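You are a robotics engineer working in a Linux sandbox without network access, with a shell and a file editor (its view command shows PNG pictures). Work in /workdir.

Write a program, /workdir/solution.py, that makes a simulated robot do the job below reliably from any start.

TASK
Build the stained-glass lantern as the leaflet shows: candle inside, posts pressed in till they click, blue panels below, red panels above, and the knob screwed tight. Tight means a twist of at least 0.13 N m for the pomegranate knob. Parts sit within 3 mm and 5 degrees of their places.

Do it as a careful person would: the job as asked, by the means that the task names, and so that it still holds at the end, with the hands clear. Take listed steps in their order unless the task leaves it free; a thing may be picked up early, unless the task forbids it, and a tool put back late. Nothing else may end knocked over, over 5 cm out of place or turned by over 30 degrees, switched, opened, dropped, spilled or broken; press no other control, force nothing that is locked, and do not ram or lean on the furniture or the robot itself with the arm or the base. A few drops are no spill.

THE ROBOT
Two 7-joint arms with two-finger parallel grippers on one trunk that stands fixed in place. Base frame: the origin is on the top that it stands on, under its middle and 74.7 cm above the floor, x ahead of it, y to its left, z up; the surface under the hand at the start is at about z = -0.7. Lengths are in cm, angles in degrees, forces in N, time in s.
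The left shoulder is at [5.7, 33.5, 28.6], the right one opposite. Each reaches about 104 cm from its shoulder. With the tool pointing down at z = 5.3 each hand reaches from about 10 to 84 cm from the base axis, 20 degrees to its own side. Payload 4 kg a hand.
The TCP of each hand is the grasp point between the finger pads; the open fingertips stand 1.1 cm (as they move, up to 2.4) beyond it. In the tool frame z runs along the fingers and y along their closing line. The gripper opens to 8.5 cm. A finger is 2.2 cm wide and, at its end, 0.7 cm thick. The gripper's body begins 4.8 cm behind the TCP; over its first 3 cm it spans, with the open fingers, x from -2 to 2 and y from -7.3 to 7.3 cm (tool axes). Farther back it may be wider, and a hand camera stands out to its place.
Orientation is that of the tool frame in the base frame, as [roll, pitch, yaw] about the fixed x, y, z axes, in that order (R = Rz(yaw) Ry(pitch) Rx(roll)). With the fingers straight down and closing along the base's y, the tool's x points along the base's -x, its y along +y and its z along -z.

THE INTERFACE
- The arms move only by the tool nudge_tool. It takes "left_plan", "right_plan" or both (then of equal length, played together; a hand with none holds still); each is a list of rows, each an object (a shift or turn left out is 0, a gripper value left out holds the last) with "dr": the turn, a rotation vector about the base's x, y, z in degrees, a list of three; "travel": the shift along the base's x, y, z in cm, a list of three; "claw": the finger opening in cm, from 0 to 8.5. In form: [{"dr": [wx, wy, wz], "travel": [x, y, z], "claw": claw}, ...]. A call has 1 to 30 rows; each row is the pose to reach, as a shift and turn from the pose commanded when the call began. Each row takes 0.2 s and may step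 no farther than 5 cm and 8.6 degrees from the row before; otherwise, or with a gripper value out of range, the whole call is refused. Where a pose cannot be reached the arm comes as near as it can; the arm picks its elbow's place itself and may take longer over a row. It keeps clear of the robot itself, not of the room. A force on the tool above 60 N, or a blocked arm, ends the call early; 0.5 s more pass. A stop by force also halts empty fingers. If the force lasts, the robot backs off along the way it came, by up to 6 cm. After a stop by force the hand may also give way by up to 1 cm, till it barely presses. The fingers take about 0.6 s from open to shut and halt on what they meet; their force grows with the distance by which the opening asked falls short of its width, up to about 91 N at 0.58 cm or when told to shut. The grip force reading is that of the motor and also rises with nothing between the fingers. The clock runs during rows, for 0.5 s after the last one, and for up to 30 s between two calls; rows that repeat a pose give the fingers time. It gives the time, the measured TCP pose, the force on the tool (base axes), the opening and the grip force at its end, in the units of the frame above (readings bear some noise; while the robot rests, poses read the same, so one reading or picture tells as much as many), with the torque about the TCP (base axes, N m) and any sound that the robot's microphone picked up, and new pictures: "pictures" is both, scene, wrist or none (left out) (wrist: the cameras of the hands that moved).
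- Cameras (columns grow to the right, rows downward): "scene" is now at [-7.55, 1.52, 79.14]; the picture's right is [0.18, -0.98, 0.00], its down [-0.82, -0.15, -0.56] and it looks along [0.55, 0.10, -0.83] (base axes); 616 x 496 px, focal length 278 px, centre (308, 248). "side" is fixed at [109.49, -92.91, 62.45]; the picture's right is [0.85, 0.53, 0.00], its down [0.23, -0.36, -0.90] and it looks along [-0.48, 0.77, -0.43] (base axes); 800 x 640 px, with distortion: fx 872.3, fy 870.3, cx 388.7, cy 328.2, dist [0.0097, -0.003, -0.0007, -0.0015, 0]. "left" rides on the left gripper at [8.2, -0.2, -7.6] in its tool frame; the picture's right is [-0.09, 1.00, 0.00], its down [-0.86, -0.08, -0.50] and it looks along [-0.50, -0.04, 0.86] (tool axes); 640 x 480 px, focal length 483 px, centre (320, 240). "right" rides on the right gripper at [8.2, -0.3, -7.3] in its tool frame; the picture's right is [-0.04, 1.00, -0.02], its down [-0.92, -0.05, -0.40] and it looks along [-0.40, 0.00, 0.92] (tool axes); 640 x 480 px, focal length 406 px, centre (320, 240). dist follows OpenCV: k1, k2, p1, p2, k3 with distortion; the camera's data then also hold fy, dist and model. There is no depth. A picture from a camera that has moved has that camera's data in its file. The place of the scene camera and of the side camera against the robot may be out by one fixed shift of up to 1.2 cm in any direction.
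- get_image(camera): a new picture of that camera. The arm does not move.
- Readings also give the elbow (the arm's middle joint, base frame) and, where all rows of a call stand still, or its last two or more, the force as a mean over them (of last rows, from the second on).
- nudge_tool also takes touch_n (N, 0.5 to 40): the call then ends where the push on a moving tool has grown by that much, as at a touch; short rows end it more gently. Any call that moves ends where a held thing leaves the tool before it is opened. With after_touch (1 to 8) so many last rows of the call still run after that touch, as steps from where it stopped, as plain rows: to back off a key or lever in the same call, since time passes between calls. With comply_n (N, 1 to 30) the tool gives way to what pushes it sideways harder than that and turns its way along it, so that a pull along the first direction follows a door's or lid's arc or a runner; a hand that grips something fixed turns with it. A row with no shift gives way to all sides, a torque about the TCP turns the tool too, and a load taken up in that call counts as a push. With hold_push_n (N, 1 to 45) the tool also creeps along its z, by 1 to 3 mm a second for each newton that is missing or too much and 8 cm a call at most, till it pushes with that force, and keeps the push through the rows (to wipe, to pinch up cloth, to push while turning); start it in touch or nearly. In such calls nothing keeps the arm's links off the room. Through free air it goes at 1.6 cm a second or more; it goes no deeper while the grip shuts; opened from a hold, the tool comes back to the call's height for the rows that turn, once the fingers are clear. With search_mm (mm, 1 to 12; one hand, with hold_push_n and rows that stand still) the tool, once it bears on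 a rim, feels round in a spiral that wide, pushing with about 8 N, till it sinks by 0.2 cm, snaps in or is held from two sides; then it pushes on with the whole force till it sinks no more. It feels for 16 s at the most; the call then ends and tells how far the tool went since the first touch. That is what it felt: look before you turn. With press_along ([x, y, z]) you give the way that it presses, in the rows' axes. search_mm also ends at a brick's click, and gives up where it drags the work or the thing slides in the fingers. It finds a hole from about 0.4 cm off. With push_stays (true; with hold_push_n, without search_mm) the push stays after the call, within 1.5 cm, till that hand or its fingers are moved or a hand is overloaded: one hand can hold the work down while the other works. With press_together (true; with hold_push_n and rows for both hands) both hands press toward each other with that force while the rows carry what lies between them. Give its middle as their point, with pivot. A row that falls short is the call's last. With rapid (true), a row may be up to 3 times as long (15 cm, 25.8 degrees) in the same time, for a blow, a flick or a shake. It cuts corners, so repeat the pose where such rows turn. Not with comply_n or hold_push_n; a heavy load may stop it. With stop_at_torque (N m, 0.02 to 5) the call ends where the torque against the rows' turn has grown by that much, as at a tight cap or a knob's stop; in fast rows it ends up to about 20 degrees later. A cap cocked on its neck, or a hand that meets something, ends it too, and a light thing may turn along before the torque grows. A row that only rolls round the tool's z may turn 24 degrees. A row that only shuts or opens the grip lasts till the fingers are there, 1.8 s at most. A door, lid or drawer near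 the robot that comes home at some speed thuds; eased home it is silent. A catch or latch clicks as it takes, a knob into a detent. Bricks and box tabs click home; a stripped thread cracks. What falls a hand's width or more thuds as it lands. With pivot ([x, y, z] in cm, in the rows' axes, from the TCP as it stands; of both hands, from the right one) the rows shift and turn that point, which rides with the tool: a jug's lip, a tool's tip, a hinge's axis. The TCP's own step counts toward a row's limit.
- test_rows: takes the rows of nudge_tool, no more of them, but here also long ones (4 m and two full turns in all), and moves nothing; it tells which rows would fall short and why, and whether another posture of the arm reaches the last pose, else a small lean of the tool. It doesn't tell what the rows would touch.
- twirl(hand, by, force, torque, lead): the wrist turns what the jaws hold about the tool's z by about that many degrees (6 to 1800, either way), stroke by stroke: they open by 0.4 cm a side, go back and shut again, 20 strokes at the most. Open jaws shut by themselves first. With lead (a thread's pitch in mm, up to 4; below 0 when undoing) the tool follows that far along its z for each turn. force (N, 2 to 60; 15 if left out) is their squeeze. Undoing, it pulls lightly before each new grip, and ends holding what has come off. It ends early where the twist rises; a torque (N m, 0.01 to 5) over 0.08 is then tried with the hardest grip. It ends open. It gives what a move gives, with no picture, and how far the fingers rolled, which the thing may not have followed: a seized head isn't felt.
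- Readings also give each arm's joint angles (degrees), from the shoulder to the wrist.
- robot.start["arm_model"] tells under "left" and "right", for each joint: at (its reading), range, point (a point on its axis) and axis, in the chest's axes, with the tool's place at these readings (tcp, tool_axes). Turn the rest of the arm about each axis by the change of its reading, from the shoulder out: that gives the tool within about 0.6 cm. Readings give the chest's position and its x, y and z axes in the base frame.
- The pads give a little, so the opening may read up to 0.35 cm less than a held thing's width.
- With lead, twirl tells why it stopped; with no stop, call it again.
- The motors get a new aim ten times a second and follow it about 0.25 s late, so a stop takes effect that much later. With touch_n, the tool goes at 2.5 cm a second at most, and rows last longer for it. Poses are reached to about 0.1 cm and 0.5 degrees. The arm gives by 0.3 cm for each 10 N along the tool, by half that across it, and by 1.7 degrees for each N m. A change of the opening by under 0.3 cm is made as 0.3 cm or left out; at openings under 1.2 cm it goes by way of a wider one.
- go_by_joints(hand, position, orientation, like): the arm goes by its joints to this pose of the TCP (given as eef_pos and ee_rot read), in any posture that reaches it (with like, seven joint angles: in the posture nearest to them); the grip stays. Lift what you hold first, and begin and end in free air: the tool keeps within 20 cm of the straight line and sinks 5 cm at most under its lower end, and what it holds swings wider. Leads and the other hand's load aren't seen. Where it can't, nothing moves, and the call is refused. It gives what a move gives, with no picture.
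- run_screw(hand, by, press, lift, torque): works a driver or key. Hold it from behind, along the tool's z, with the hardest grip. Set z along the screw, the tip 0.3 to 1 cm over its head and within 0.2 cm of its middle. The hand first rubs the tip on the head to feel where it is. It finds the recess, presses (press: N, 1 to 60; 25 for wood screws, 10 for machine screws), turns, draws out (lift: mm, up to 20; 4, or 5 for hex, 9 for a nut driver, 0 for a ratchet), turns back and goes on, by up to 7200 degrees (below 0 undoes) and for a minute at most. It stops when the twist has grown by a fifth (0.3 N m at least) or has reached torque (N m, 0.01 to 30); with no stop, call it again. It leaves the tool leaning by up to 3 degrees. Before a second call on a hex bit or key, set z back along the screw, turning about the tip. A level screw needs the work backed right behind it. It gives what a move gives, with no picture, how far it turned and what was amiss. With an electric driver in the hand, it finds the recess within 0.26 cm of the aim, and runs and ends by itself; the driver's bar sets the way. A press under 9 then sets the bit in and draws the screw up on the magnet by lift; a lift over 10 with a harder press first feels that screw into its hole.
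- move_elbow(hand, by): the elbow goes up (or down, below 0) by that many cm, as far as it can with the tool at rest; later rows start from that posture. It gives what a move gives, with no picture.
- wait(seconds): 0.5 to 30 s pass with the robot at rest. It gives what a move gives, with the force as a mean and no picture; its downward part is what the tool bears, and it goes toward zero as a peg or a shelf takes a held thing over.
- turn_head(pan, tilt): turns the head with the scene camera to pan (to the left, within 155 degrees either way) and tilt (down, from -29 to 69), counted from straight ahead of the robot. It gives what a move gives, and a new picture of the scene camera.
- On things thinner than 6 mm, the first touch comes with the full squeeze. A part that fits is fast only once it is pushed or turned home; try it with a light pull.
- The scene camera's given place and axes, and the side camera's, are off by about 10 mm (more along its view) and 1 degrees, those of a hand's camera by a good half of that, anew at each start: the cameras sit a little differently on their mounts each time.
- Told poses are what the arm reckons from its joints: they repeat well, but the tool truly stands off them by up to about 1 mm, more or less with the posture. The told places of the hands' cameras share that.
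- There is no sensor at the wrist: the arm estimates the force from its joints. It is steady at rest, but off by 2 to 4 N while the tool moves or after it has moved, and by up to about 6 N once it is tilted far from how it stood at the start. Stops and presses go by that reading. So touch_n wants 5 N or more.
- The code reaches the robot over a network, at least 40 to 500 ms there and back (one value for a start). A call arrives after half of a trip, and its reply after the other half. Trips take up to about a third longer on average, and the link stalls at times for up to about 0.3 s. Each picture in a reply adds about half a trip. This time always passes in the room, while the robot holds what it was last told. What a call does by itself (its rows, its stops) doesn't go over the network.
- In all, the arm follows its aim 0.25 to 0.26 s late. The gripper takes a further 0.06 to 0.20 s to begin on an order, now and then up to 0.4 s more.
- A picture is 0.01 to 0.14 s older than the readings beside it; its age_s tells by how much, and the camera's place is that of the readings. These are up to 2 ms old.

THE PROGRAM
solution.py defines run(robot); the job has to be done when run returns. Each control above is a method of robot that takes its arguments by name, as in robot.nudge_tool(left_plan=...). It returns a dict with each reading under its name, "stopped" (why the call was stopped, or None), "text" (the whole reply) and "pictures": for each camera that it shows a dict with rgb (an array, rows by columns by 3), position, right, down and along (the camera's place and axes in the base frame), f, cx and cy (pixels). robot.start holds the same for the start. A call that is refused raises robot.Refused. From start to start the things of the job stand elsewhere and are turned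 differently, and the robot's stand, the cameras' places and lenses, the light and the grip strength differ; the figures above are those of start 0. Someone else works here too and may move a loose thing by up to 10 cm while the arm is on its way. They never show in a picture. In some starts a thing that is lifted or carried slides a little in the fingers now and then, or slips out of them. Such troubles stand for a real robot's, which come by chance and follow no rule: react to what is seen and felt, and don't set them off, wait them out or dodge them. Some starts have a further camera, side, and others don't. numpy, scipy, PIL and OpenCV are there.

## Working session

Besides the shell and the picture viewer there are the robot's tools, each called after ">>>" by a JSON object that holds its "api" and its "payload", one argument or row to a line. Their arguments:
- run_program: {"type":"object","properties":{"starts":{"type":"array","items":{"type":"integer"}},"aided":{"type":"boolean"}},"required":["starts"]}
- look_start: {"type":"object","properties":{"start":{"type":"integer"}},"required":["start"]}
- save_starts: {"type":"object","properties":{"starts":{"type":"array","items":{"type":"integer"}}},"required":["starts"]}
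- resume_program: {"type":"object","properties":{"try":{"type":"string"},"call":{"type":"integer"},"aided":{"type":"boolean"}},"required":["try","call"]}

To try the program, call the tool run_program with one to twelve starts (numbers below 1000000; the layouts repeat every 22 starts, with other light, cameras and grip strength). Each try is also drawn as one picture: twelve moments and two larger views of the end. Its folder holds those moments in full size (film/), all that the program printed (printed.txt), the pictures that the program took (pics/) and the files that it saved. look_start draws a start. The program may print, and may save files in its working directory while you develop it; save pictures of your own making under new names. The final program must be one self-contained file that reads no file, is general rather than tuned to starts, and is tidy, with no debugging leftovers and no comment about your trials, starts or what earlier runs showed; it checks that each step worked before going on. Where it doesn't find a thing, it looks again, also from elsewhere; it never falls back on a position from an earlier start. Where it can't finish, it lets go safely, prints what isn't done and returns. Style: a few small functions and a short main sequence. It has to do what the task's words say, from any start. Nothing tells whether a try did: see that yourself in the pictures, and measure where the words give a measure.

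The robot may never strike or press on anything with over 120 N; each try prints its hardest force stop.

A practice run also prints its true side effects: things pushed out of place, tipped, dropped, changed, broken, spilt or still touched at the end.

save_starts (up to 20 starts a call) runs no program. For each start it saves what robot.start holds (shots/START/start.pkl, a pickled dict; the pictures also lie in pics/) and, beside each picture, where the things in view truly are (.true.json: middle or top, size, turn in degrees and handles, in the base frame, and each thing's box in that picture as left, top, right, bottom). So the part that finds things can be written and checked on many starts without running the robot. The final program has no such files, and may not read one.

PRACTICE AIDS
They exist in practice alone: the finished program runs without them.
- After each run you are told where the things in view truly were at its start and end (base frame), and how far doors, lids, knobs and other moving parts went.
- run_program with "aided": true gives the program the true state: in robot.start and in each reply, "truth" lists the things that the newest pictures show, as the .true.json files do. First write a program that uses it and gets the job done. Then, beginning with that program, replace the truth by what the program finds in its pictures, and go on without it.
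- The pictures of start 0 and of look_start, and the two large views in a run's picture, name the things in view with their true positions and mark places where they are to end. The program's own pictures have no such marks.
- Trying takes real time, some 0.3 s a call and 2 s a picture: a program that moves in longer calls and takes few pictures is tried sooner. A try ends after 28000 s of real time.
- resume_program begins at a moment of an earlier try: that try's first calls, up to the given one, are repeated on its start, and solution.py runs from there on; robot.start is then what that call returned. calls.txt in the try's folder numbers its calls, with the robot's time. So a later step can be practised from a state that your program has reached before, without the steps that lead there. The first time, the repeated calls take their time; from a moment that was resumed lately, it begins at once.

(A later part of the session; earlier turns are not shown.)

View /workdir/runs/016_start30/film.png

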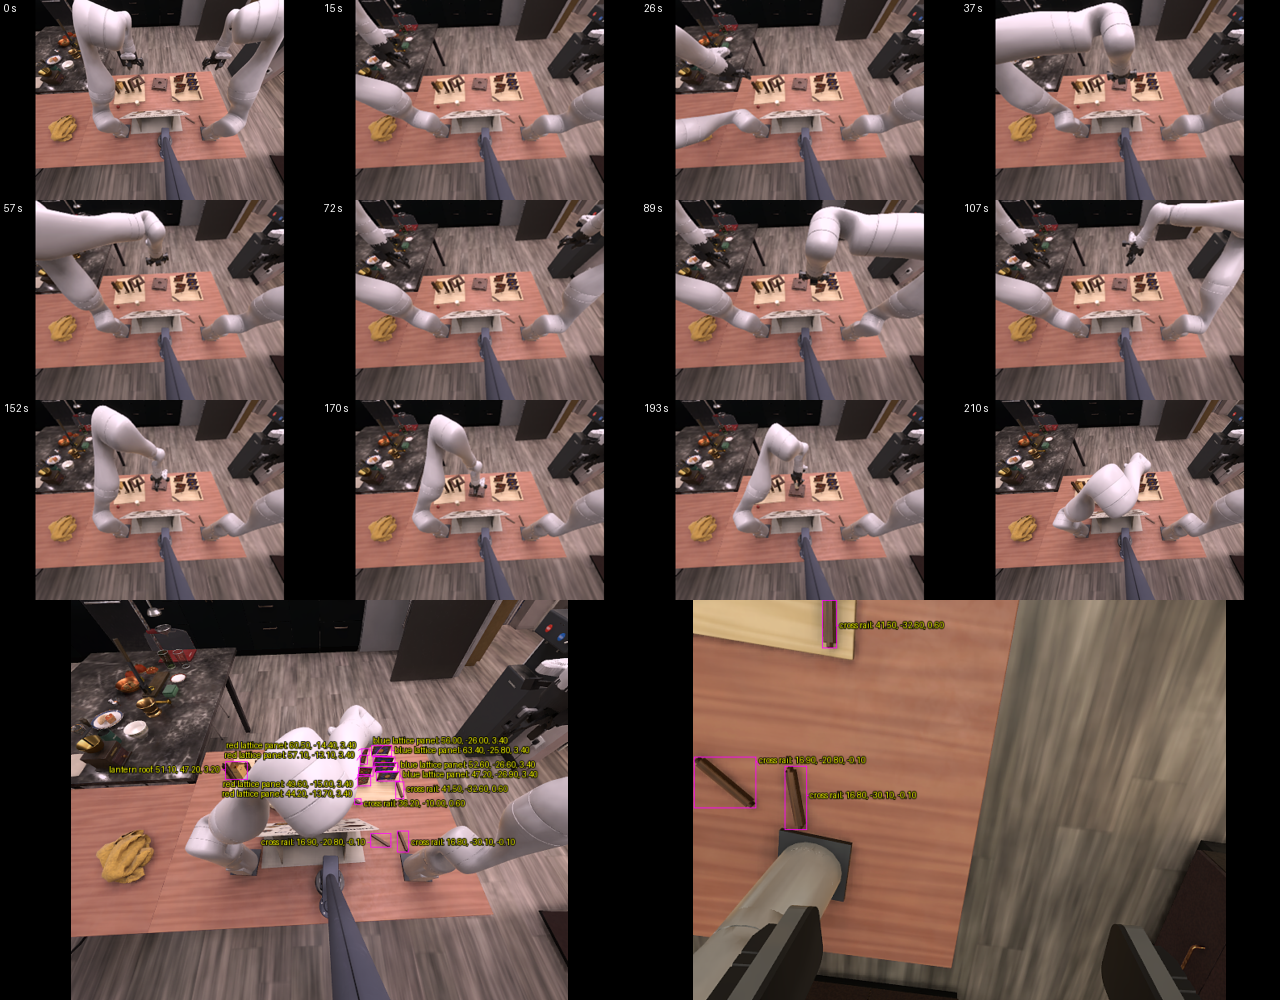

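```bash
cd /workdir && grep -E "left \[|plan|TROUBLE in adv|review|fit|reach|stopped" runs/016_start23/log.txt | cut -c1-300 | sed 's/grasp.*open/open/' | head -24; echo; sed -n '/ADVANCE blue/,$p' runs/016_start24/log.txt | grep -E "left \[|plan|TROUBLE in adv|review|reach|the tool|check_seat" | cut -c1-500 | sed 's/grasp.*open/open/'
```

```text
 75  221   fit inspect 0.45 d[-0.19  0.08 -0.  ] r[ 0.  -0.   0.4] [0.45 0.44 0.44]
 75  222   plan left candle SEAT open 5.5 from [45.93 4.40 0.26] y174.6 t0.0 to [49.77 -15.77 0.82] y116.1 t0.0
 84  237   fit sight 0.81 d[0.11 0.   0.08] r[-0.   0.1 -0. ] [0.68 0.67 0.66]
 84  237   fit sight 0.67 d[-0.04  0.13 -0.  ] r[-0.   0.   0.1] [0.67 0.67 0.67]
 86  241     l  {'touch_n': 6} [49.26, -14.75, 6.74] F [1.3, 1.6, -0.5] w 3.43 84.5 stopped in row 12: touch
 86  241    left [0.03 0.02 0.89] of 2.3
 92  248   fit check_seat 0.70 d[ 0.01 -0.    0.85] r[-0.1 -0.1  0. ] 
 94  250   TROUBLE in advance the candle does not sit in its place
107  277   review [97, 99, 101, 103, 105, 107] missing {'candle': 1} base [49.70 -15.70 -0.49] y26.1 t0.0 [('base', '[49.69 -15.70 -0.49] y26.1 t0.0')]
132  331   review [110, 112, 114, 116, 118, 120, 122, 124, 126, 128, 130, 132] missing {} base [49.70 -15.70 -0.49] y26.1 t0.0 [('candle', '[65.66 -35.37 2.31] y-2.1 t86.1')]
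136  352   fit inspect 0.72 d[ 0.08 -0.01  0.02] r[-0.   0.   0.2] [0.72 0.72 0.72]
136  354   plan right red panel RELAY open 1.3 from [62.17 -37.48 3.66] y-101.2 t0.0 to [34.00 12.00 2.91] y-90.0 t0.0
142  369     r  {'touch_n': 6} [34.09, 12.11, 6.93] F [-0.6, 0.6, -1.2] w 0.48 81.5 stopped in row 16: touch
142  369    left [ 0.09  0.11 -0.05] of 2.0
148  381   fit inspect 0.80 d[ 0.09 -0.02  0.06] r[-0.  0. -0.] [0.8 0.8 0.8]
148  383   plan right red panel RELAY open 2.5 from [59.38 -36.28 3.66] y-92.6 t0.0 to [26.00 8.00 2.91] y-90.0 t0.0
154  398     r  {'touch_n': 6} [26.0, 8.01, 6.87] F [1.2, 0.5, 2.6] w 0.48 81.3 stopped in row 15: touch
154  398    left [ 0.    0.03 -0.04] of 2.0
161  410   fit inspect 0.37 d[-0.17 -1.53 -0.27] r[-3.7 -0.5  1.8] [0.3  0.21 0.21]
161  411   TROUBLE in advance no candle is found where a hand can take it
173  435   review [163, 165, 167, 169, 171, 173] missing {'candle': 1} base [49.68 -15.71 -0.49] y26.5 t0.0 [('base', '[49.68 -15.71 -0.49] y26.5 t0.0')]
181  449     r  {} [56.11, -42.84, 36.59] F [-1.6, -3.0, 1.3] w 8.52 0.0 right hand out of reach, approached as far as the arm can: row 4 (row 4: joint 3, 5 at its end (1 is at the shoulder); short by 4.4 cm and 2.0 degrees)
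197  463     r  {} [30.71, -4.43, 36.65] F [0.0, 1.1, 0.3] w 8.52 0.0 right hand out of reach, approached as far as the arm can: row 3 (row 3: the arm would meet the robot's body; short by 0.7 cm and 0.0 degrees)
198  488   review [176, 178, 180, 182, 184, 186, 188, 190, 192, 194, 196, 198] missing {} base [49.68 -15.71 -0.49] y26.5 t0.0 [('candle', '[54.61 -47.30 1.23] y-2.7 t90.0')]

191  411   plan right blue panel SEAT open 1.3 from [54.50 -29.74 4.10] y-91.4 t0.0 to [58.24 3.56 6.19] y-72.8 t0.0
203  436    left [0.04 0.03 0.03] of 15.1
209  442   fit check_seat 0.67 d[ 0.01  0.02 -0.03] r[-0.4  0.3  0. ] 
213  448   plan right blue panel SEAT open 2.5 from [65.62 -29.54 4.10] y-96.8 t0.0 to [51.92 6.75 6.19] y-162.6 t0.0
225  476    left [ 0.03  0.02 -0.04] of 15.1
231  483   fit check_seat 0.68 d[-0.    0.    0.03] r[-0.2 -0.1  0.2] 
235  490   plan right blue panel SEAT open 2.5 from [46.63 -17.95 4.10] y-86.2 t0.0 to [54.82 -2.65 6.19] y-162.7 t0.0
239  496     r  {} [46.65, -17.94, 10.63] F [0.0, -0.5, 0.0] w 0.0 42.7 stopped in row 5: the held thing left the tool; the commanded pose is now the measured one
241  498   TROUBLE in advance a part slipped from the right hand
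253  531   review [243, 245, 247, 249, 251, 253] missing {'blue panel': 1, 'red panel': 2} base [53.32 2.13 0.08] y17.4 t0.0 []
278  616   review [256, 258, 260, 262, 264, 266, 268, 270, 272, 274, 276, 278] missing {'red panel': 2} base [53.30 2.15 0.08] y17.4 t0.0 [('blue panel', '[64.35 -17.89 2.26] y87.8 t90.0'), ('red panel', '[53.03 -17.96 2.65] y89.5 t87.3')]
304  680   review [282, 284, 286, 288, 290, 292, 294, 296, 298, 300, 302, 304] missing {} base [53.48 2.07 0.08] y17.3 t0.0 [('red panel', '[55.78 -17.39 2.09] y175.4 t81.0'), ('red panel', '[55.87 23.98 1.32] y106.5 t89.8')]
309  702   plan right blue panel SEAT open 2.5 from [57.12 -32.20 4.10] y-87.1 t0.0 to [54.94 -2.64 6.19] y-162.7 t0.0
314  712     r  {} [55.37, -7.38, 27.48] F [-0.9, -0.7, 1.2] w 0.48 50.2 right hand out of reach, approached as far as the arm can: row 14 (row 14: joint 1 at its end (1 is at the shoulder); short by 1.8 cm and 4.0 degrees)
316  719    left [0.08 0.   0.01] of 2.0
318  722   TROUBLE in advance the right arm could not get to [55. -3. 28.]
323  729     r  {} [56.31, -7.93, 20.86] F [0.7, 0.9, 0.8] w 8.53 0.1 right hand out of reach, approached as far as the arm can: row 5 (row 5: joint 1 at its end (1 is at the shoulder); short by 2.2 cm and 6.0 degrees)
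```

```bash
cd /workdir && wc -l src/*.py dev/*.py && cat src/10_geometry.py src/20_shapes.py src/25_parts.py
```

```text
    78 src/10_geometry.py
   122 src/20_shapes.py
   108 src/25_parts.py
   105 src/30_vision.py
    61 src/35_find.py
    23 src/37_heights.py
   116 src/40_arm.py
    77 src/45_calibrate.py
   179 src/50_table.py
   127 src/60_plan.py
   257 src/70_job.py
    11 dev/cal0.py
    33 dev/cal1.py
    23 dev/cal2.py
    22 dev/cal3.py
    25 dev/cal4.py
    21 dev/cal5.py
    17 dev/cal6.py
    15 dev/col.py
    27 dev/collect.py
     9 dev/det0.py
    27 dev/det1.py
    20 dev/det2.py
    10 dev/det3.py
    15 dev/det4.py
    11 dev/det5.py
    22 dev/det6.py
    12 dev/det7.py
     4 dev/ed.py
    34 dev/env.py
    24 dev/ex1.py
    25 dev/ex2.py
    35 dev/ex3.py
    30 dev/ex4.py
    21 dev/fing0.py
    14 dev/geo0.py
    16 dev/geo1.py
   108 dev/hooks.py
    31 dev/layouts.py
    42 dev/lib0.py
    10 dev/m.py
    19 dev/m_knob.py
    30 dev/m_panel.py
    19 dev/m_post.py
    26 dev/m_rail.py
    40 dev/mock.py
    50 dev/modelfit.py
    27 dev/models_old.py
    23 dev/plan0.py
    16 dev/plan1.py
    11 dev/t1.py
   109 dev/vis0.py
  2337 total
"""Builds the stained-glass lantern: candle, posts, blue panels, rails, red panels, frame, roof, knob.

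Parts are found by fitting edge models to the hand cameras' pictures. Lengths are in cm, angles in
degrees, and a pose is a 4 x 4 matrix in the robot's base frame unless said otherwise.
"""
from copy import copy
from dataclasses import dataclass
from functools import cache, cached_property
from itertools import cycle, product
from operator import itemgetter

import cv2
import numpy as np
from numpy.linalg import inv, norm
from scipy.spatial import ConvexHull, cKDTree
from scipy.spatial.transform import Rotation

UP = np.array([0.0, 0.0, 1.0])
DOWN = np.diag([-1.0, 1.0, -1.0, 1.0])  # the tool with its fingers straight down
CORNERS = [(1, 1), (-1, 1), (-1, -1), (1, -1)]
last = itemgetter(-1)


class Trouble(Exception):
    """A step did not work."""


# ---------------------------------------------------------------- geometry

def pose(shift=(0, 0, 0), turn=(0, 0, 0)):
    T = np.eye(4)
    T[:3, :3], T[:3, 3] = cv2.Rodrigues(np.radians(turn))[0], shift
    return T


def yawed(angle, shift=(0, 0, 0)):
    return pose(shift, (0, 0, angle))


def raised(T, height):
    return pose(height * UP) @ T


def placed(T, position):
    return pose(position - T[:3, 3]) @ T


def scaled(factor):
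    return np.diag([factor, factor, factor, 1.0])


def apply(T, points):
    return np.asarray(points) @ T[:3, :3].T + T[:3, 3]


def unit(v):
    return v / (norm(v, axis=-1, keepdims=True) + 1e-12)


def change(A, B):
    """Shift and rotation vector that lead from pose A to pose B."""
    return B[:3, 3] - A[:3, 3], Rotation.from_matrix(B[:3, :3] @ A[:3, :3].T).as_rotvec(degrees=True)


def near(A, B, distance, angle):
    shift, turn = change(A, B)
    return norm(shift) < distance and norm(turn) < angle


def swing(a, b):
    """The shortest rotation vector that takes direction a to direction b."""
    return unit(np.cross(a, b)) * np.degrees(np.arccos(np.clip(a @ b, -1, 1)))


def heading(v):
    return np.degrees(np.arctan2(v[1], v[0]))


# ---------------------------------------------------------------- shapes

def rect(a, b, z, x=0, y=0):
    return np.array([(x + i * a, y + j * b, z) for i, j in CORNERS], float)


def box(a, b, bottom, top, x=0, y=0):
    return np.r_[rect(a, b, bottom, x, y), rect(a, b, top, x, y)]


def slat(a, b, c):
    """A box about the origin whose four edges along x are bevelled."""
    return np.r_[box(a, b, 0.13 - c, c - 0.13), box(a, b - 0.1, -c, c)]


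def ring(radius, z, x=0, y=0, n=24):
    a = np.arange(n) * 2 * np.pi / n
    return np.c_[x + radius * np.cos(a), y + radius * np.sin(a), np.full(n, z)]


def lathe(*profile, n=24):
    return np.vstack([ring(radius, z, n=n) for radius, z in profile])


class Shape:
    """A union of convex pieces, with points along its edges and along outlines drawn on its faces."""

    def __init__(self, pieces, outlines=(), step=0.3):
        self.pieces, self.outlines, self.step, self.planes, edges = pieces, outlines, step, [], []
        for piece in pieces:
            hull = ConvexHull(piece)
            self.planes.append(np.unique(hull.equations.round(5), axis=0))
            for (i, k), j in np.ndenumerate(hull.neighbors):
                n1, n2 = hull.equations[[i, j], :3]
                if i < j and n1 @ n2 < 0.999:
                    edges.append((*piece[np.delete(hull.simplices[i], k)], n1, n2))
        for line in outlines:
            normal = unit(np.cross(line[1] - line[0], line[2] - line[1]))
            edges += [(a, b, normal, 0 * UP) for a, b in zip(line, np.roll(line, 1, 0))]
        rows = []
        for a, b, n1, n2 in edges:
            n, along = max(round(norm(b - a) / step), min(3, int(norm(b - a) / 0.3) + 1)), unit(b - a)
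            rows += [(a + (b - a) * (i + 0.5) / n, along, n1, n2) for i in range(n)]
        p, along, n1, n2 = np.transpose(rows, (1, 0, 2))
        keep = np.minimum(self.distance(p + .01 * n1 - .003 * n2), self.distance(p + .01 * n2 - .003 * n1)) > 0
        keep |= ~n2.any(1)
        self.points, self.along, self.n1, self.n2 = p[keep], along[keep], n1[keep], n2[keep]

    @cached_property
    def skin(self):
        """Points scattered densely over the surface."""
        faces = np.vstack([piece[ConvexHull(piece).simplices] for piece in self.pieces])
        areas = norm(np.cross(faces[:, 1] - faces[:, 0], faces[:, 2] - faces[:, 0]), axis=1) / 2
        faces = faces.repeat(np.ceil(30 * areas).astype(int), 0)
        return (np.random.default_rng(0).dirichlet([1, 1, 1], len(faces))[:, :, None] * faces).sum(1)

    def distance(self, points):
        return np.min([(h[:, :3] @ points.T + h[:, 3:]).max(0) for h in self.planes], 0)

    def hides(self, points, eye):
        """Which of the points lie behind the shape as seen from the eye."""
        hidden, rays = np.zeros(len(points), bool), eye - points
        starts = points + 0.03 * unit(rays)
        for h in self.planes:
            slope = h[:, :3] @ rays.T + 1e-12
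            t = -(h[:, :3] @ starts.T + h[:, 3:] + 1e-3) / slope
            hidden |= np.where(slope < 0, t, 0).max(0).clip(0) < np.where(slope > 0, t, 1).min(0).clip(None, 1)
        return hidden

    def behind(self, others):
        """This shape as partly hidden by (shape, pose) pairs."""
        screened = copy(self)
        screened.planes = self.planes + [planes @ inv(T) for shape, T in others for planes in shape.planes]
        return screened

    def sharpness(self, eye):
        """How surely each edge point shows: fully on a silhouette, less on a crease, where it depends on the light."""
        front1, front2 = (((eye - self.points) * n).sum(1) > 0 for n in (self.n1, self.n2))
        return (front1 ^ front2) + 0.3 * (front1 & front2 & ((self.n1 * self.n2).sum(1) < 0.75))

    def visible(self, eye):
        i = np.flatnonzero(self.sharpness(eye))
        return i[~self.hides(self.points[i], eye)]


def joined(members):
    """One shape made of (shape, pose) pairs."""
    return Shape([apply(T, p) for shape, T in members for p in shape.pieces],
                 [apply(T, p) for shape, T in members for p in shape.outlines], members[0][0].step)


def fingertip(width):
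    """How far the fingertips stand beyond the TCP at this opening."""
    return np.sqrt(5.715 ** 2 - (width / 2 - 0.6) ** 2) - 3.29


def pads(width):
    """The two rounded finger pads in the tool frame, with the seams between their rubber and metal."""
    tip, w = fingertip(width), width / 2
    face = [(0.8, tip - 4, 0), (1.1, tip - 3.7, 0), *ring(0.55, 0, 0.55, tip - 0.55, n=16)]
    pad = np.array([(s * x, w + y, z) for (x, z, _), s, y in product(face, (1, -1), (0, 0.65))])
    seam = rect(0.25, 1.6, 1.1, w + 0.4, tip - 2.1)[:, [2, 0, 1]]
    return Shape([pad, pad * [1, -1, 1]], [seam, seam[::-1] * [1, -1, 1]], step=0.15)


def fingers(width):
    """Pads, their backs and the links that carry them, as convex pieces in the tool frame."""
    tip, w = fingertip(width), width / 2
    link = np.r_[rect(1.4, 0.7, tip - 3.6, 0, w + 0.7), rect(1.5, 1.5, tip - 4.3, 0, w + 1.5), box(2, 3.2 + w / 9, -8, -5.8, 0, 3.2 + w / 9)]
    half = [box(1.1, 0.36, tip - 3.7, tip, 0, w + 0.36), box(0.8, 0.68, tip - 3.7, tip - 0.65, 0, w + 0.68), link]
    return half + [piece * [1, -1, 1] for piece in half]


@cache
def hand_points(width):
    """Points on the whole hand in the tool frame; its upper parts are taken a little larger than they are."""
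    hand = Shape(fingers(width) + [
        box(2.2, 4.5, -10, -7), lathe((4.2, -9.7), (5, -17), (5.5, -36), n=12), box(2.3, 2, -13, -8.2, 8.1),
        box(1.5, 2.2, -12, -8.2, -4.4), box(4.4, 5, -17, -13.5, 4.4)], step=0.5)
    return np.r_[hand.points, hand.skin[::25]]


# ---------------------------------------------------------------- the kit at its nominal size

PITCH, BOARD, ARC = 4.92, 0.72, np.radians([0, 30, 60, 90])
FREE = (.5, .5, .5, 5, 5, 5)
QUARTERS = [yawed(angle) for angle in (0, 90, 180, 270)]
BASE = Shape([np.vstack([box(a, a, 0.4 - h, 0.9 + h) for a, h in zip(6.95 + 0.4 * np.cos(ARC), 0.4 * np.sin(ARC))]),
              box(6.41, 6.41, 1, 2.8)],
             [rect(0.595, 0.595, 2.8, i * PITCH, j * PITCH) for i, j in CORNERS] + [ring(1.76, 2.8, n=36)], 0.4)
CANDLE = Shape([lathe((1.67, 0), (1.67, 4.9), n=36)])
POST = Shape([box(0.555, 0.555, 0, 1.3), box(0.47, 0.47, 1.25, 15.63),
              lathe((0.34, 15.5), (0.34, 16.25), (0.21, 16.47), n=12)]
             + [apply(T, np.r_[box(0.335, 0.335, 1.25, 15.44, 0.605, 0.605), rect(0.215, 0.215, 15.63, 0.615, 0.615)])
                for T in QUARTERS], step=0.6)
PANEL = Shape([slat(4.27, 0.235, 3.3)], step=0.2)
RAIL = Shape([box(3.82, 0.567, -0.567, 0.567), slat(4.29, 0.24, 0.55)], step=0.2)
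FRAME = Shape([apply(T, box(6.12, 1.17, 0, 1.22, 0, 4.95)) for T in QUARTERS],
              [ring(0.39, 1.22, i * PITCH, j * PITCH, 12) for i, j in CORNERS], 0.4)
ROOF = Shape([np.r_[box(4.8, 4.8, 0.65, 0.9), rect(1.22, 1.22, 3.44)], box(3.6, 3.6, 0, 0.7),
              lathe((1.125, 3.3), (1.125, 4.8)), lathe((0.21, 4.7), (0.21, 6.05), n=12)])
KNOB = Shape([lathe((0.88, 0), (1.215, 0.5), (1.34, 1.2), (1.19, 1.9), (1.02, 2.25), (0.38, 2.8)),
              lathe((0.36, 2.75), (0.62, 3.2), n=12)])
POST_BOARD = Shape([box(15.05, 14.1, 0, BOARD)] + [box(1.4, 1.4, 0.5, 2, -3.3, y) for y in (-9.9, -3.3, 3.3, 9.9)], step=1)
PANEL_BOARD = Shape([box(15.05, 14.1, 0, BOARD)]
                    + [box(0.85, 3.8, 0.5, 1.7, x, y) for x, y in product((-3.85, 1.45, 6.7, 12), (-6.45, 6.45))], step=1)
LEAFLET = Shape([np.r_[rect(0.1, 20, 0.2, 7.1), rect(0, 20, 25.6, -7.2)]], step=1)
PEDESTAL = Shape([lathe((6, 0), (6, 35), n=12), box(6.5, 6.5, 0, 1.5)], step=1)


@dataclass(eq=False)
class Grasp:
    """The tool's pose on a part, the part's width there, the opening to come with, and how poor a choice it is."""
    pose: np.ndarray
    width: float
    opening: float
    cost: float

    @cached_property
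    def hand(self):
        """Points on the open and on the closed hand, in the tool frame."""
        closed = hand_points(round(self.width, 1))
        return np.r_[hand_points(round(self.opening, 1)), closed[closed[:, 2] > -3] - 0.15 * UP]


class Kind:
    """A sort of thing at the kit's size.

    turns: the rotations that leave it the same. doubt: how freely it can stand, along and about its axes.
    grips: places for the pads' round ends (y is the closing line), each with the width there; the first is best.
    seats: its places in the frame of the lantern's base. entry: how far it sinks into a seat.
    """

    def __init__(self, name, scale, shape, turns=(), doubt=(), grips=(), leans=(), seats=(), entry=0):
        self.name, self.turns, self.doubt, self.entry, self.grasps = name, turns, doubt, entry * scale, []
        self.shape = joined([(shape, scaled(scale))])
        self.middle, self.seats = self.shape.points.mean(0), [placed(T, T[:3, 3] * scale) for T in seats]
        for (grip, width), lean, room in product(grips, leans, (2, 0.8, 0.4)):
            T = placed(grip, grip[:3, 3] * scale) @ pose(0.55 * abs(np.sin(np.radians(lean))) * UP, (0, lean, 0))
            T = T @ DOWN @ pose((0.55 - fingertip(width * scale)) * UP)
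            cost = abs(lean) / 12 + min(3, norm((grip - grips[0][0])[:3, 3])) + (room < 1) + 4 * (room < 0.5)
            self.grasps.append(Grasp(T, width * scale, min(width * scale + room, 8.5), cost))


def kit(s):
    def sides(z, x=0):
        return [T @ pose((x, PITCH, z)) for T in QUARTERS]

    def across(x, y):
        return pose((x, y, 0), (-90, 0, 0))

    flips = [pose(turn=turn) for turn in ((0, 0, 0), (0, 0, 180), (180, 0, 0), (0, 180, 0))]
    round_, flat = [yawed(a) for a in range(0, 360, 30)], (.5, .5, .02, .1, .1, 5)
    small, wide = range(-40, 41, 10), [*range(-60, 61, 10), -90, 90]
    panel = [(pose((x, 0, z)), 0.48) for x, z in product((0, -1.2, 1.2, -2.2, 2.2), (2.1, 2.6))]
    panel += [(across(x, 0.33), 6.6) for x in (-1.5, 1.5, -2.3, 2.3, -3.2, 3.2)]
    rail = [(pose((x, 0, 0.15)), 1.13) for x in (0, -0.8, 0.8, -1.5, 1.5, -3, 3)]
    rail += [(across(x, 0.15), 1.13) for x in (-1.2, 1.2, -2.8, 2.8)]
    return {kind.name: kind for kind in [
        Kind("base", s, BASE, [pose()], flat, [(T @ yawed(a, (0, 4.05, 2.2)), 4.7) for T, a in product(QUARTERS, (0, 180))],
             small, [pose()]),
        Kind("candle", s, CANDLE, round_, flat, [(pose(3.1 * UP), 3.4)], wide, [pose(1.27 * UP)], 1.53),
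        Kind("post", s, POST, QUARTERS, (.5, .5, .02, 2, 2, 5), [(pose((x, 0, 13.4)), 1.89) for x in (0, -0.3, 0.3)],
             wide, sides(1.55, PITCH), 1.25),
        Kind("blue panel", s, PANEL, flips, flat, panel, small, sides(6.1), 14.4),
        Kind("rail", s, RAIL, flips, (.5, .5, .5, .1, 5, 5), rail, small, sides(9.97), 7.8),
        Kind("red panel", s, PANEL, flips, flat, panel, small, sides(13.83), 6.65),
        Kind("frame", s, FRAME, QUARTERS, FREE, [(yawed(a, (0, 4.95, 0.72)), 2.34) for a in (0, 180)], small,
             [pose(17.18 * UP)], 0.85),
        Kind("roof", s, ROOF, QUARTERS, FREE, [(yawed(a, 4.2 * UP), 2.25) for a in (0, 45)], small,
             [pose(17.78 * UP)], 0.65),
        Kind("knob", s, KNOB, round_, flat, [(pose(0.8 * UP), 2.66)], wide, [pose(22.58 * UP)], 1.3),
        Kind("post board", s, POST_BOARD), Kind("panel board", s, PANEL_BOARD),
        Kind("leaflet", 1, LEAFLET), Kind("pedestal", 1, PEDESTAL)]}


@dataclass(eq=False)
class Thing:
    kind: Kind
    pose: np.ndarray
    redness: float = 0.0

    @property
    def points(self):
        return apply(self.pose, self.kind.shape.points)

    def covers(self, point):
        return self.kind.shape.distance(apply(inv(self.pose), [point]))[0] < 0.4
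```

```bash
cd /workdir && cat src/30_vision.py src/35_find.py src/37_heights.py
```

```text
# ---------------------------------------------------------------- edge fitting

def camera_pose(picture):
    axes = np.transpose([picture[key] for key in ("right", "down", "along")])
    return pose(picture["position"], Rotation.from_matrix(axes).as_rotvec(degrees=True))


def sample(image, pixels):
    return cv2.remap(image, pixels.astype("f4"), None, cv2.INTER_LINEAR)


class View:
    """A hand camera's picture, with the tool pose it was taken from and a mask of what is in the way."""

    def __init__(self, picture, tool, mount, wood):
        self.tool, self.mount, self.wood = tool, mount, wood
        self.focal, self.centre = picture["f"], np.array([picture["cx"], picture["cy"]]) - 0.5
        self.image = cv2.GaussianBlur(picture["rgb"].astype("f4"), (0, 0), 0.8)
        self.mask_out([])

    @property
    def camera(self):
        return self.tool @ self.mount

    def pixels(self, to_camera, points):
        q = apply(to_camera, points)
        return q[..., :2] / np.maximum(q[..., 2:], 0.3) * self.focal + self.centre

    def mask_out(self, pieces):
        """Hides convex pieces that are given in the tool frame."""
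        mask = np.ones(self.image.shape[:2], "f4")
        for piece in pieces:
            cv2.fillConvexPoly(mask, cv2.convexHull(self.pixels(inv(self.mount), piece).astype("i4")), 0)
        self.mask = cv2.erode(mask, np.ones((9, 9)), borderValue=0)
        return self

    def colours(self, points):
        """The picture's colours at a grid of points, and which of them it shows."""
        pixels = self.pixels(inv(self.camera), points)
        return sample(self.image, pixels), sample(self.mask, pixels)

    def shows(self, points):
        return self.colours(points[None])[1].mean() > 0.6


def match_edges(shape, view, to_camera, reach):
    """Pairs each visible edge point with the picture's edge across it: points, pixels, normals, sharpness, weights."""
    eye = inv(to_camera)[:3, 3]
    i = shape.visible(eye)
    i = i[sample(view.mask, view.pixels(to_camera, shape.points)[None])[0, i] > 0.9]
    if not len(i):
        return np.zeros((0, 3)), np.zeros((0, 2)), np.zeros((0, 2)), np.zeros(0), np.zeros(0)
    points = shape.points[i]
    pixels = view.pixels(to_camera, points)
    along = unit(view.pixels(to_camera, points + 0.01 * shape.along[i]) - pixels)
    across = along[:, ::-1] * [1, -1]
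    offsets = np.arange(-reach - 1.5, reach + 1.6, 0.5)
    lines = pixels[:, None] + offsets[:, None] * across[:, None]
    colours = np.mean([sample(view.image, lines + k * along[:, None]) for k in (-1, 0, 1)], 0)
    steps = norm(colours[:, 4:] - colours[:, :-4], axis=2)
    before, at, after, offsets = steps[:, :-2], steps[:, 1:-1], steps[:, 2:], offsets[3:-3]
    contrast = at / (norm(colours[:, 3:-3], axis=2) + 40) * sample(view.mask, lines[:, 3:-3])
    weights = np.where((at >= before) & (at > after), contrast ** 2 / (contrast ** 2 + 0.06 ** 2), 0)
    best = np.arange(len(points)), (weights * np.exp(-0.5 * (offsets / reach) ** 2)).argmax(1)
    peak = 0.25 * (before - after)[best] / np.minimum((before - 2 * at + after)[best], -1e-6)
    pixels += (offsets[best[1]] + peak.clip(-0.3, 0.3))[:, None] * across
    return points, pixels, across, shape.sharpness(eye)[i], weights[best]


def solve(terms, spread, reaches):
    """Finds the parameters q that lay shapes on the edges of views, and the share of edges that agree.

    A term is (shape, view, function from q and view to the shape's pose in that camera's frame).
    """
    spread = np.array(spread, float) + 1e-5
    q = np.zeros(len(spread))
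    for reach in reaches:
        matches = [(view, place, *match_edges(shape, view, place(q, view), reach)) for shape, view, place in terms]
        sharpness, strength = (np.concatenate([match[k] for match in matches]) for k in (-2, -1))
        if len(strength) < 8:
            return q, 0.0

        def misses(q):
            return np.concatenate([((view.pixels(place(q, view), points) - pixels) * across).sum(1)
                                   for view, place, points, pixels, across, *_ in matches if len(points)])

        miss = misses(q)
        slopes = np.transpose([(misses(q + d) - miss) * 1e3 for d in np.diag(spread) * 1e-3])
        step = np.zeros(len(q))
        for width in np.geomspace(reach, max(0.8, reach / 4), 8):
            weight = sharpness * strength / (1 + ((miss + slopes @ step) / width) ** 2) ** 2
            step = -np.linalg.solve(slopes.T * weight @ slopes + np.eye(len(q)), slopes.T * weight @ miss + q / spread)
        q = q + step * spread
    return q, np.average(strength * np.exp(-0.5 * ((miss + slopes @ step) / 0.8) ** 2), weights=sharpness)


def fit(shape, T, views, spread, reaches=(8, 5, 3, 2, 2)):
    """Refines a shape's pose and tells how well it fits. Spread is the doubt along and about its own axes."""
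    def moved(q):
        return T @ pose(q[:3], q[3:])

    q, score = solve([(shape, view, lambda q, view: inv(view.camera) @ moved(q)) for view in views], spread, reaches)
    return moved(q), score


# ---------------------------------------------------------------- finding things

CELL = 0.15


def level_grid(views, z):
    """Points in a level plane under the cameras."""
    eyes = np.array([view.camera[:3, 3] for view in views])
    (x0, y0, _), (x1, y1, _) = eyes.min(0) - 0.45 * eyes[0, 2], eyes.max(0) + 0.45 * eyes[0, 2]
    x, y = np.mgrid[x0:x1:CELL, y0:y1:CELL]
    return np.dstack([x, y, np.full(x.shape, z)])


def evidence(views, grid):
    """What the views agree on in a level plane: edges (as vectors of twice their angle) and dark spots."""
    edges, lightest, count = 0, 0, 0.3
    for view in views:
        colours, shown = view.colours(grid)
        (dx, dy), light = np.gradient(colours, axis=(0, 1)), norm(colours, axis=2) + 40
        edge = ((dx + 1j * dy) ** 2).sum(2) / light ** 2
        edges, count = edges + shown * edge / (abs(edge) + 0.03 ** 2), count + shown
        lightest = np.maximum(lightest, light * shown)
    darkness = 1 - lightest / (cv2.blur(lightest, (35, 35)) + 1)
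    return np.array([edges.real / count, edges.imag / count, np.tanh(3 * darkness)]) * (count > 2)


def candidates(shape, rest, views, yaws, count, dark=0):
    """The poses, turned and shifted from the resting pose, at which the shape's main outline shows best."""
    i = shape.visible(apply(inv(rest), 1000 * UP))
    points, along = apply(rest, shape.points[i]), shape.along[i] @ rest[:3, :3].T
    level = max((abs(points[:, 2] - z) < 0.15 for z in sorted(points[:, 2])), key=sum)
    grid = level_grid(views, points[level, 2].mean())
    points, along = points[level] @ [1, 1j, 0] / CELL, along[level] @ [1, 1j, 0]
    fields, half, scores = evidence(views, grid), int(abs(points).max()) + 3, []
    for turn in np.exp(1j * np.radians(yaws)):
        cells, edge = (points * turn).round() + half * (1 + 1j), -(along * turn) ** 2
        templates = (np.histogram2d(cells.real, cells.imag, range(2 * half + 2), weights=weights)[0] / len(edge)
                     for weights in (edge.real, edge.imag, dark * abs(edge)))
        score = sum(cv2.filter2D(field, -1, template) for field, template in zip(fields, templates))
        scores.append(cv2.GaussianBlur(score, (0, 0), 0.7))
    best, which = np.max(scores, 0), np.argmax(scores, 0)
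    peaks = np.argwhere((best == cv2.dilate(best, np.ones((13, 13)))) & (best > 0.15))
    peaks = sorted(map(tuple, peaks), key=lambda cell: -best[cell])[:count]
    return [yawed(yaws[which[cell]], grid[cell] * [1, 1, 0]) @ rest for cell in peaks]


def tints(views, points):
    """The logarithms of red, green and blue that the views show at these points, less those of the base's wood."""
    shown = [np.log(colours[mask > 0.9] + 10) - view.wood for view in views for colours, mask in [view.colours(points[None])]]
    return np.vstack(shown + [np.zeros(3)])


def redness(panel, views):
    """Above zero for a red panel and below for a blue one, from the two views that see most of its face."""
    glass = apply(panel, list(product(np.linspace(-3.3, 3.3, 24), [0], np.linspace(-1.5, 2.2, 12))))
    views = sorted((view for view in views if view.shows(glass)),
                   key=lambda view: abs(unit((view.camera - panel)[:3, 3]) @ panel[:3, 1]))
    red, green, blue = tints(views[-2:], glass).T
    return np.percentile(red - green, 75) + np.percentile(red - blue, 15) - 0.07


# ---------------------------------------------------------------- keeping clear

class Heights:
    """A map of how high the things on the table stand: as they are, and with room to spare round them."""

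    def __init__(self, things, table):
        self.close = np.full((800, 1200), table, "f4")
        for thing in things:
            points = apply(thing.pose, thing.kind.shape.skin)
            np.maximum.at(self.close, self.cells(points), points[:, 2].astype("f4"))
        self.close = cv2.erode(cv2.dilate(self.close, np.ones((7, 7))), np.ones((5, 5)))
        self.roomy = cv2.dilate(self.close, cv2.getStructuringElement(cv2.MORPH_ELLIPSE, (15, 15)))
        self.travel = np.maximum(self.roomy, table + 6) + 1.5

    @staticmethod
    def cells(points):
        return tuple(((points[:, :2] + [15, 90]) / CELL).astype(int).clip(0, [799, 1199]).T)

    def gap(self, level, points):
        """How far the points stay above one of the maps."""
        return (points[:, 2] - level[self.cells(points)]).min()
```

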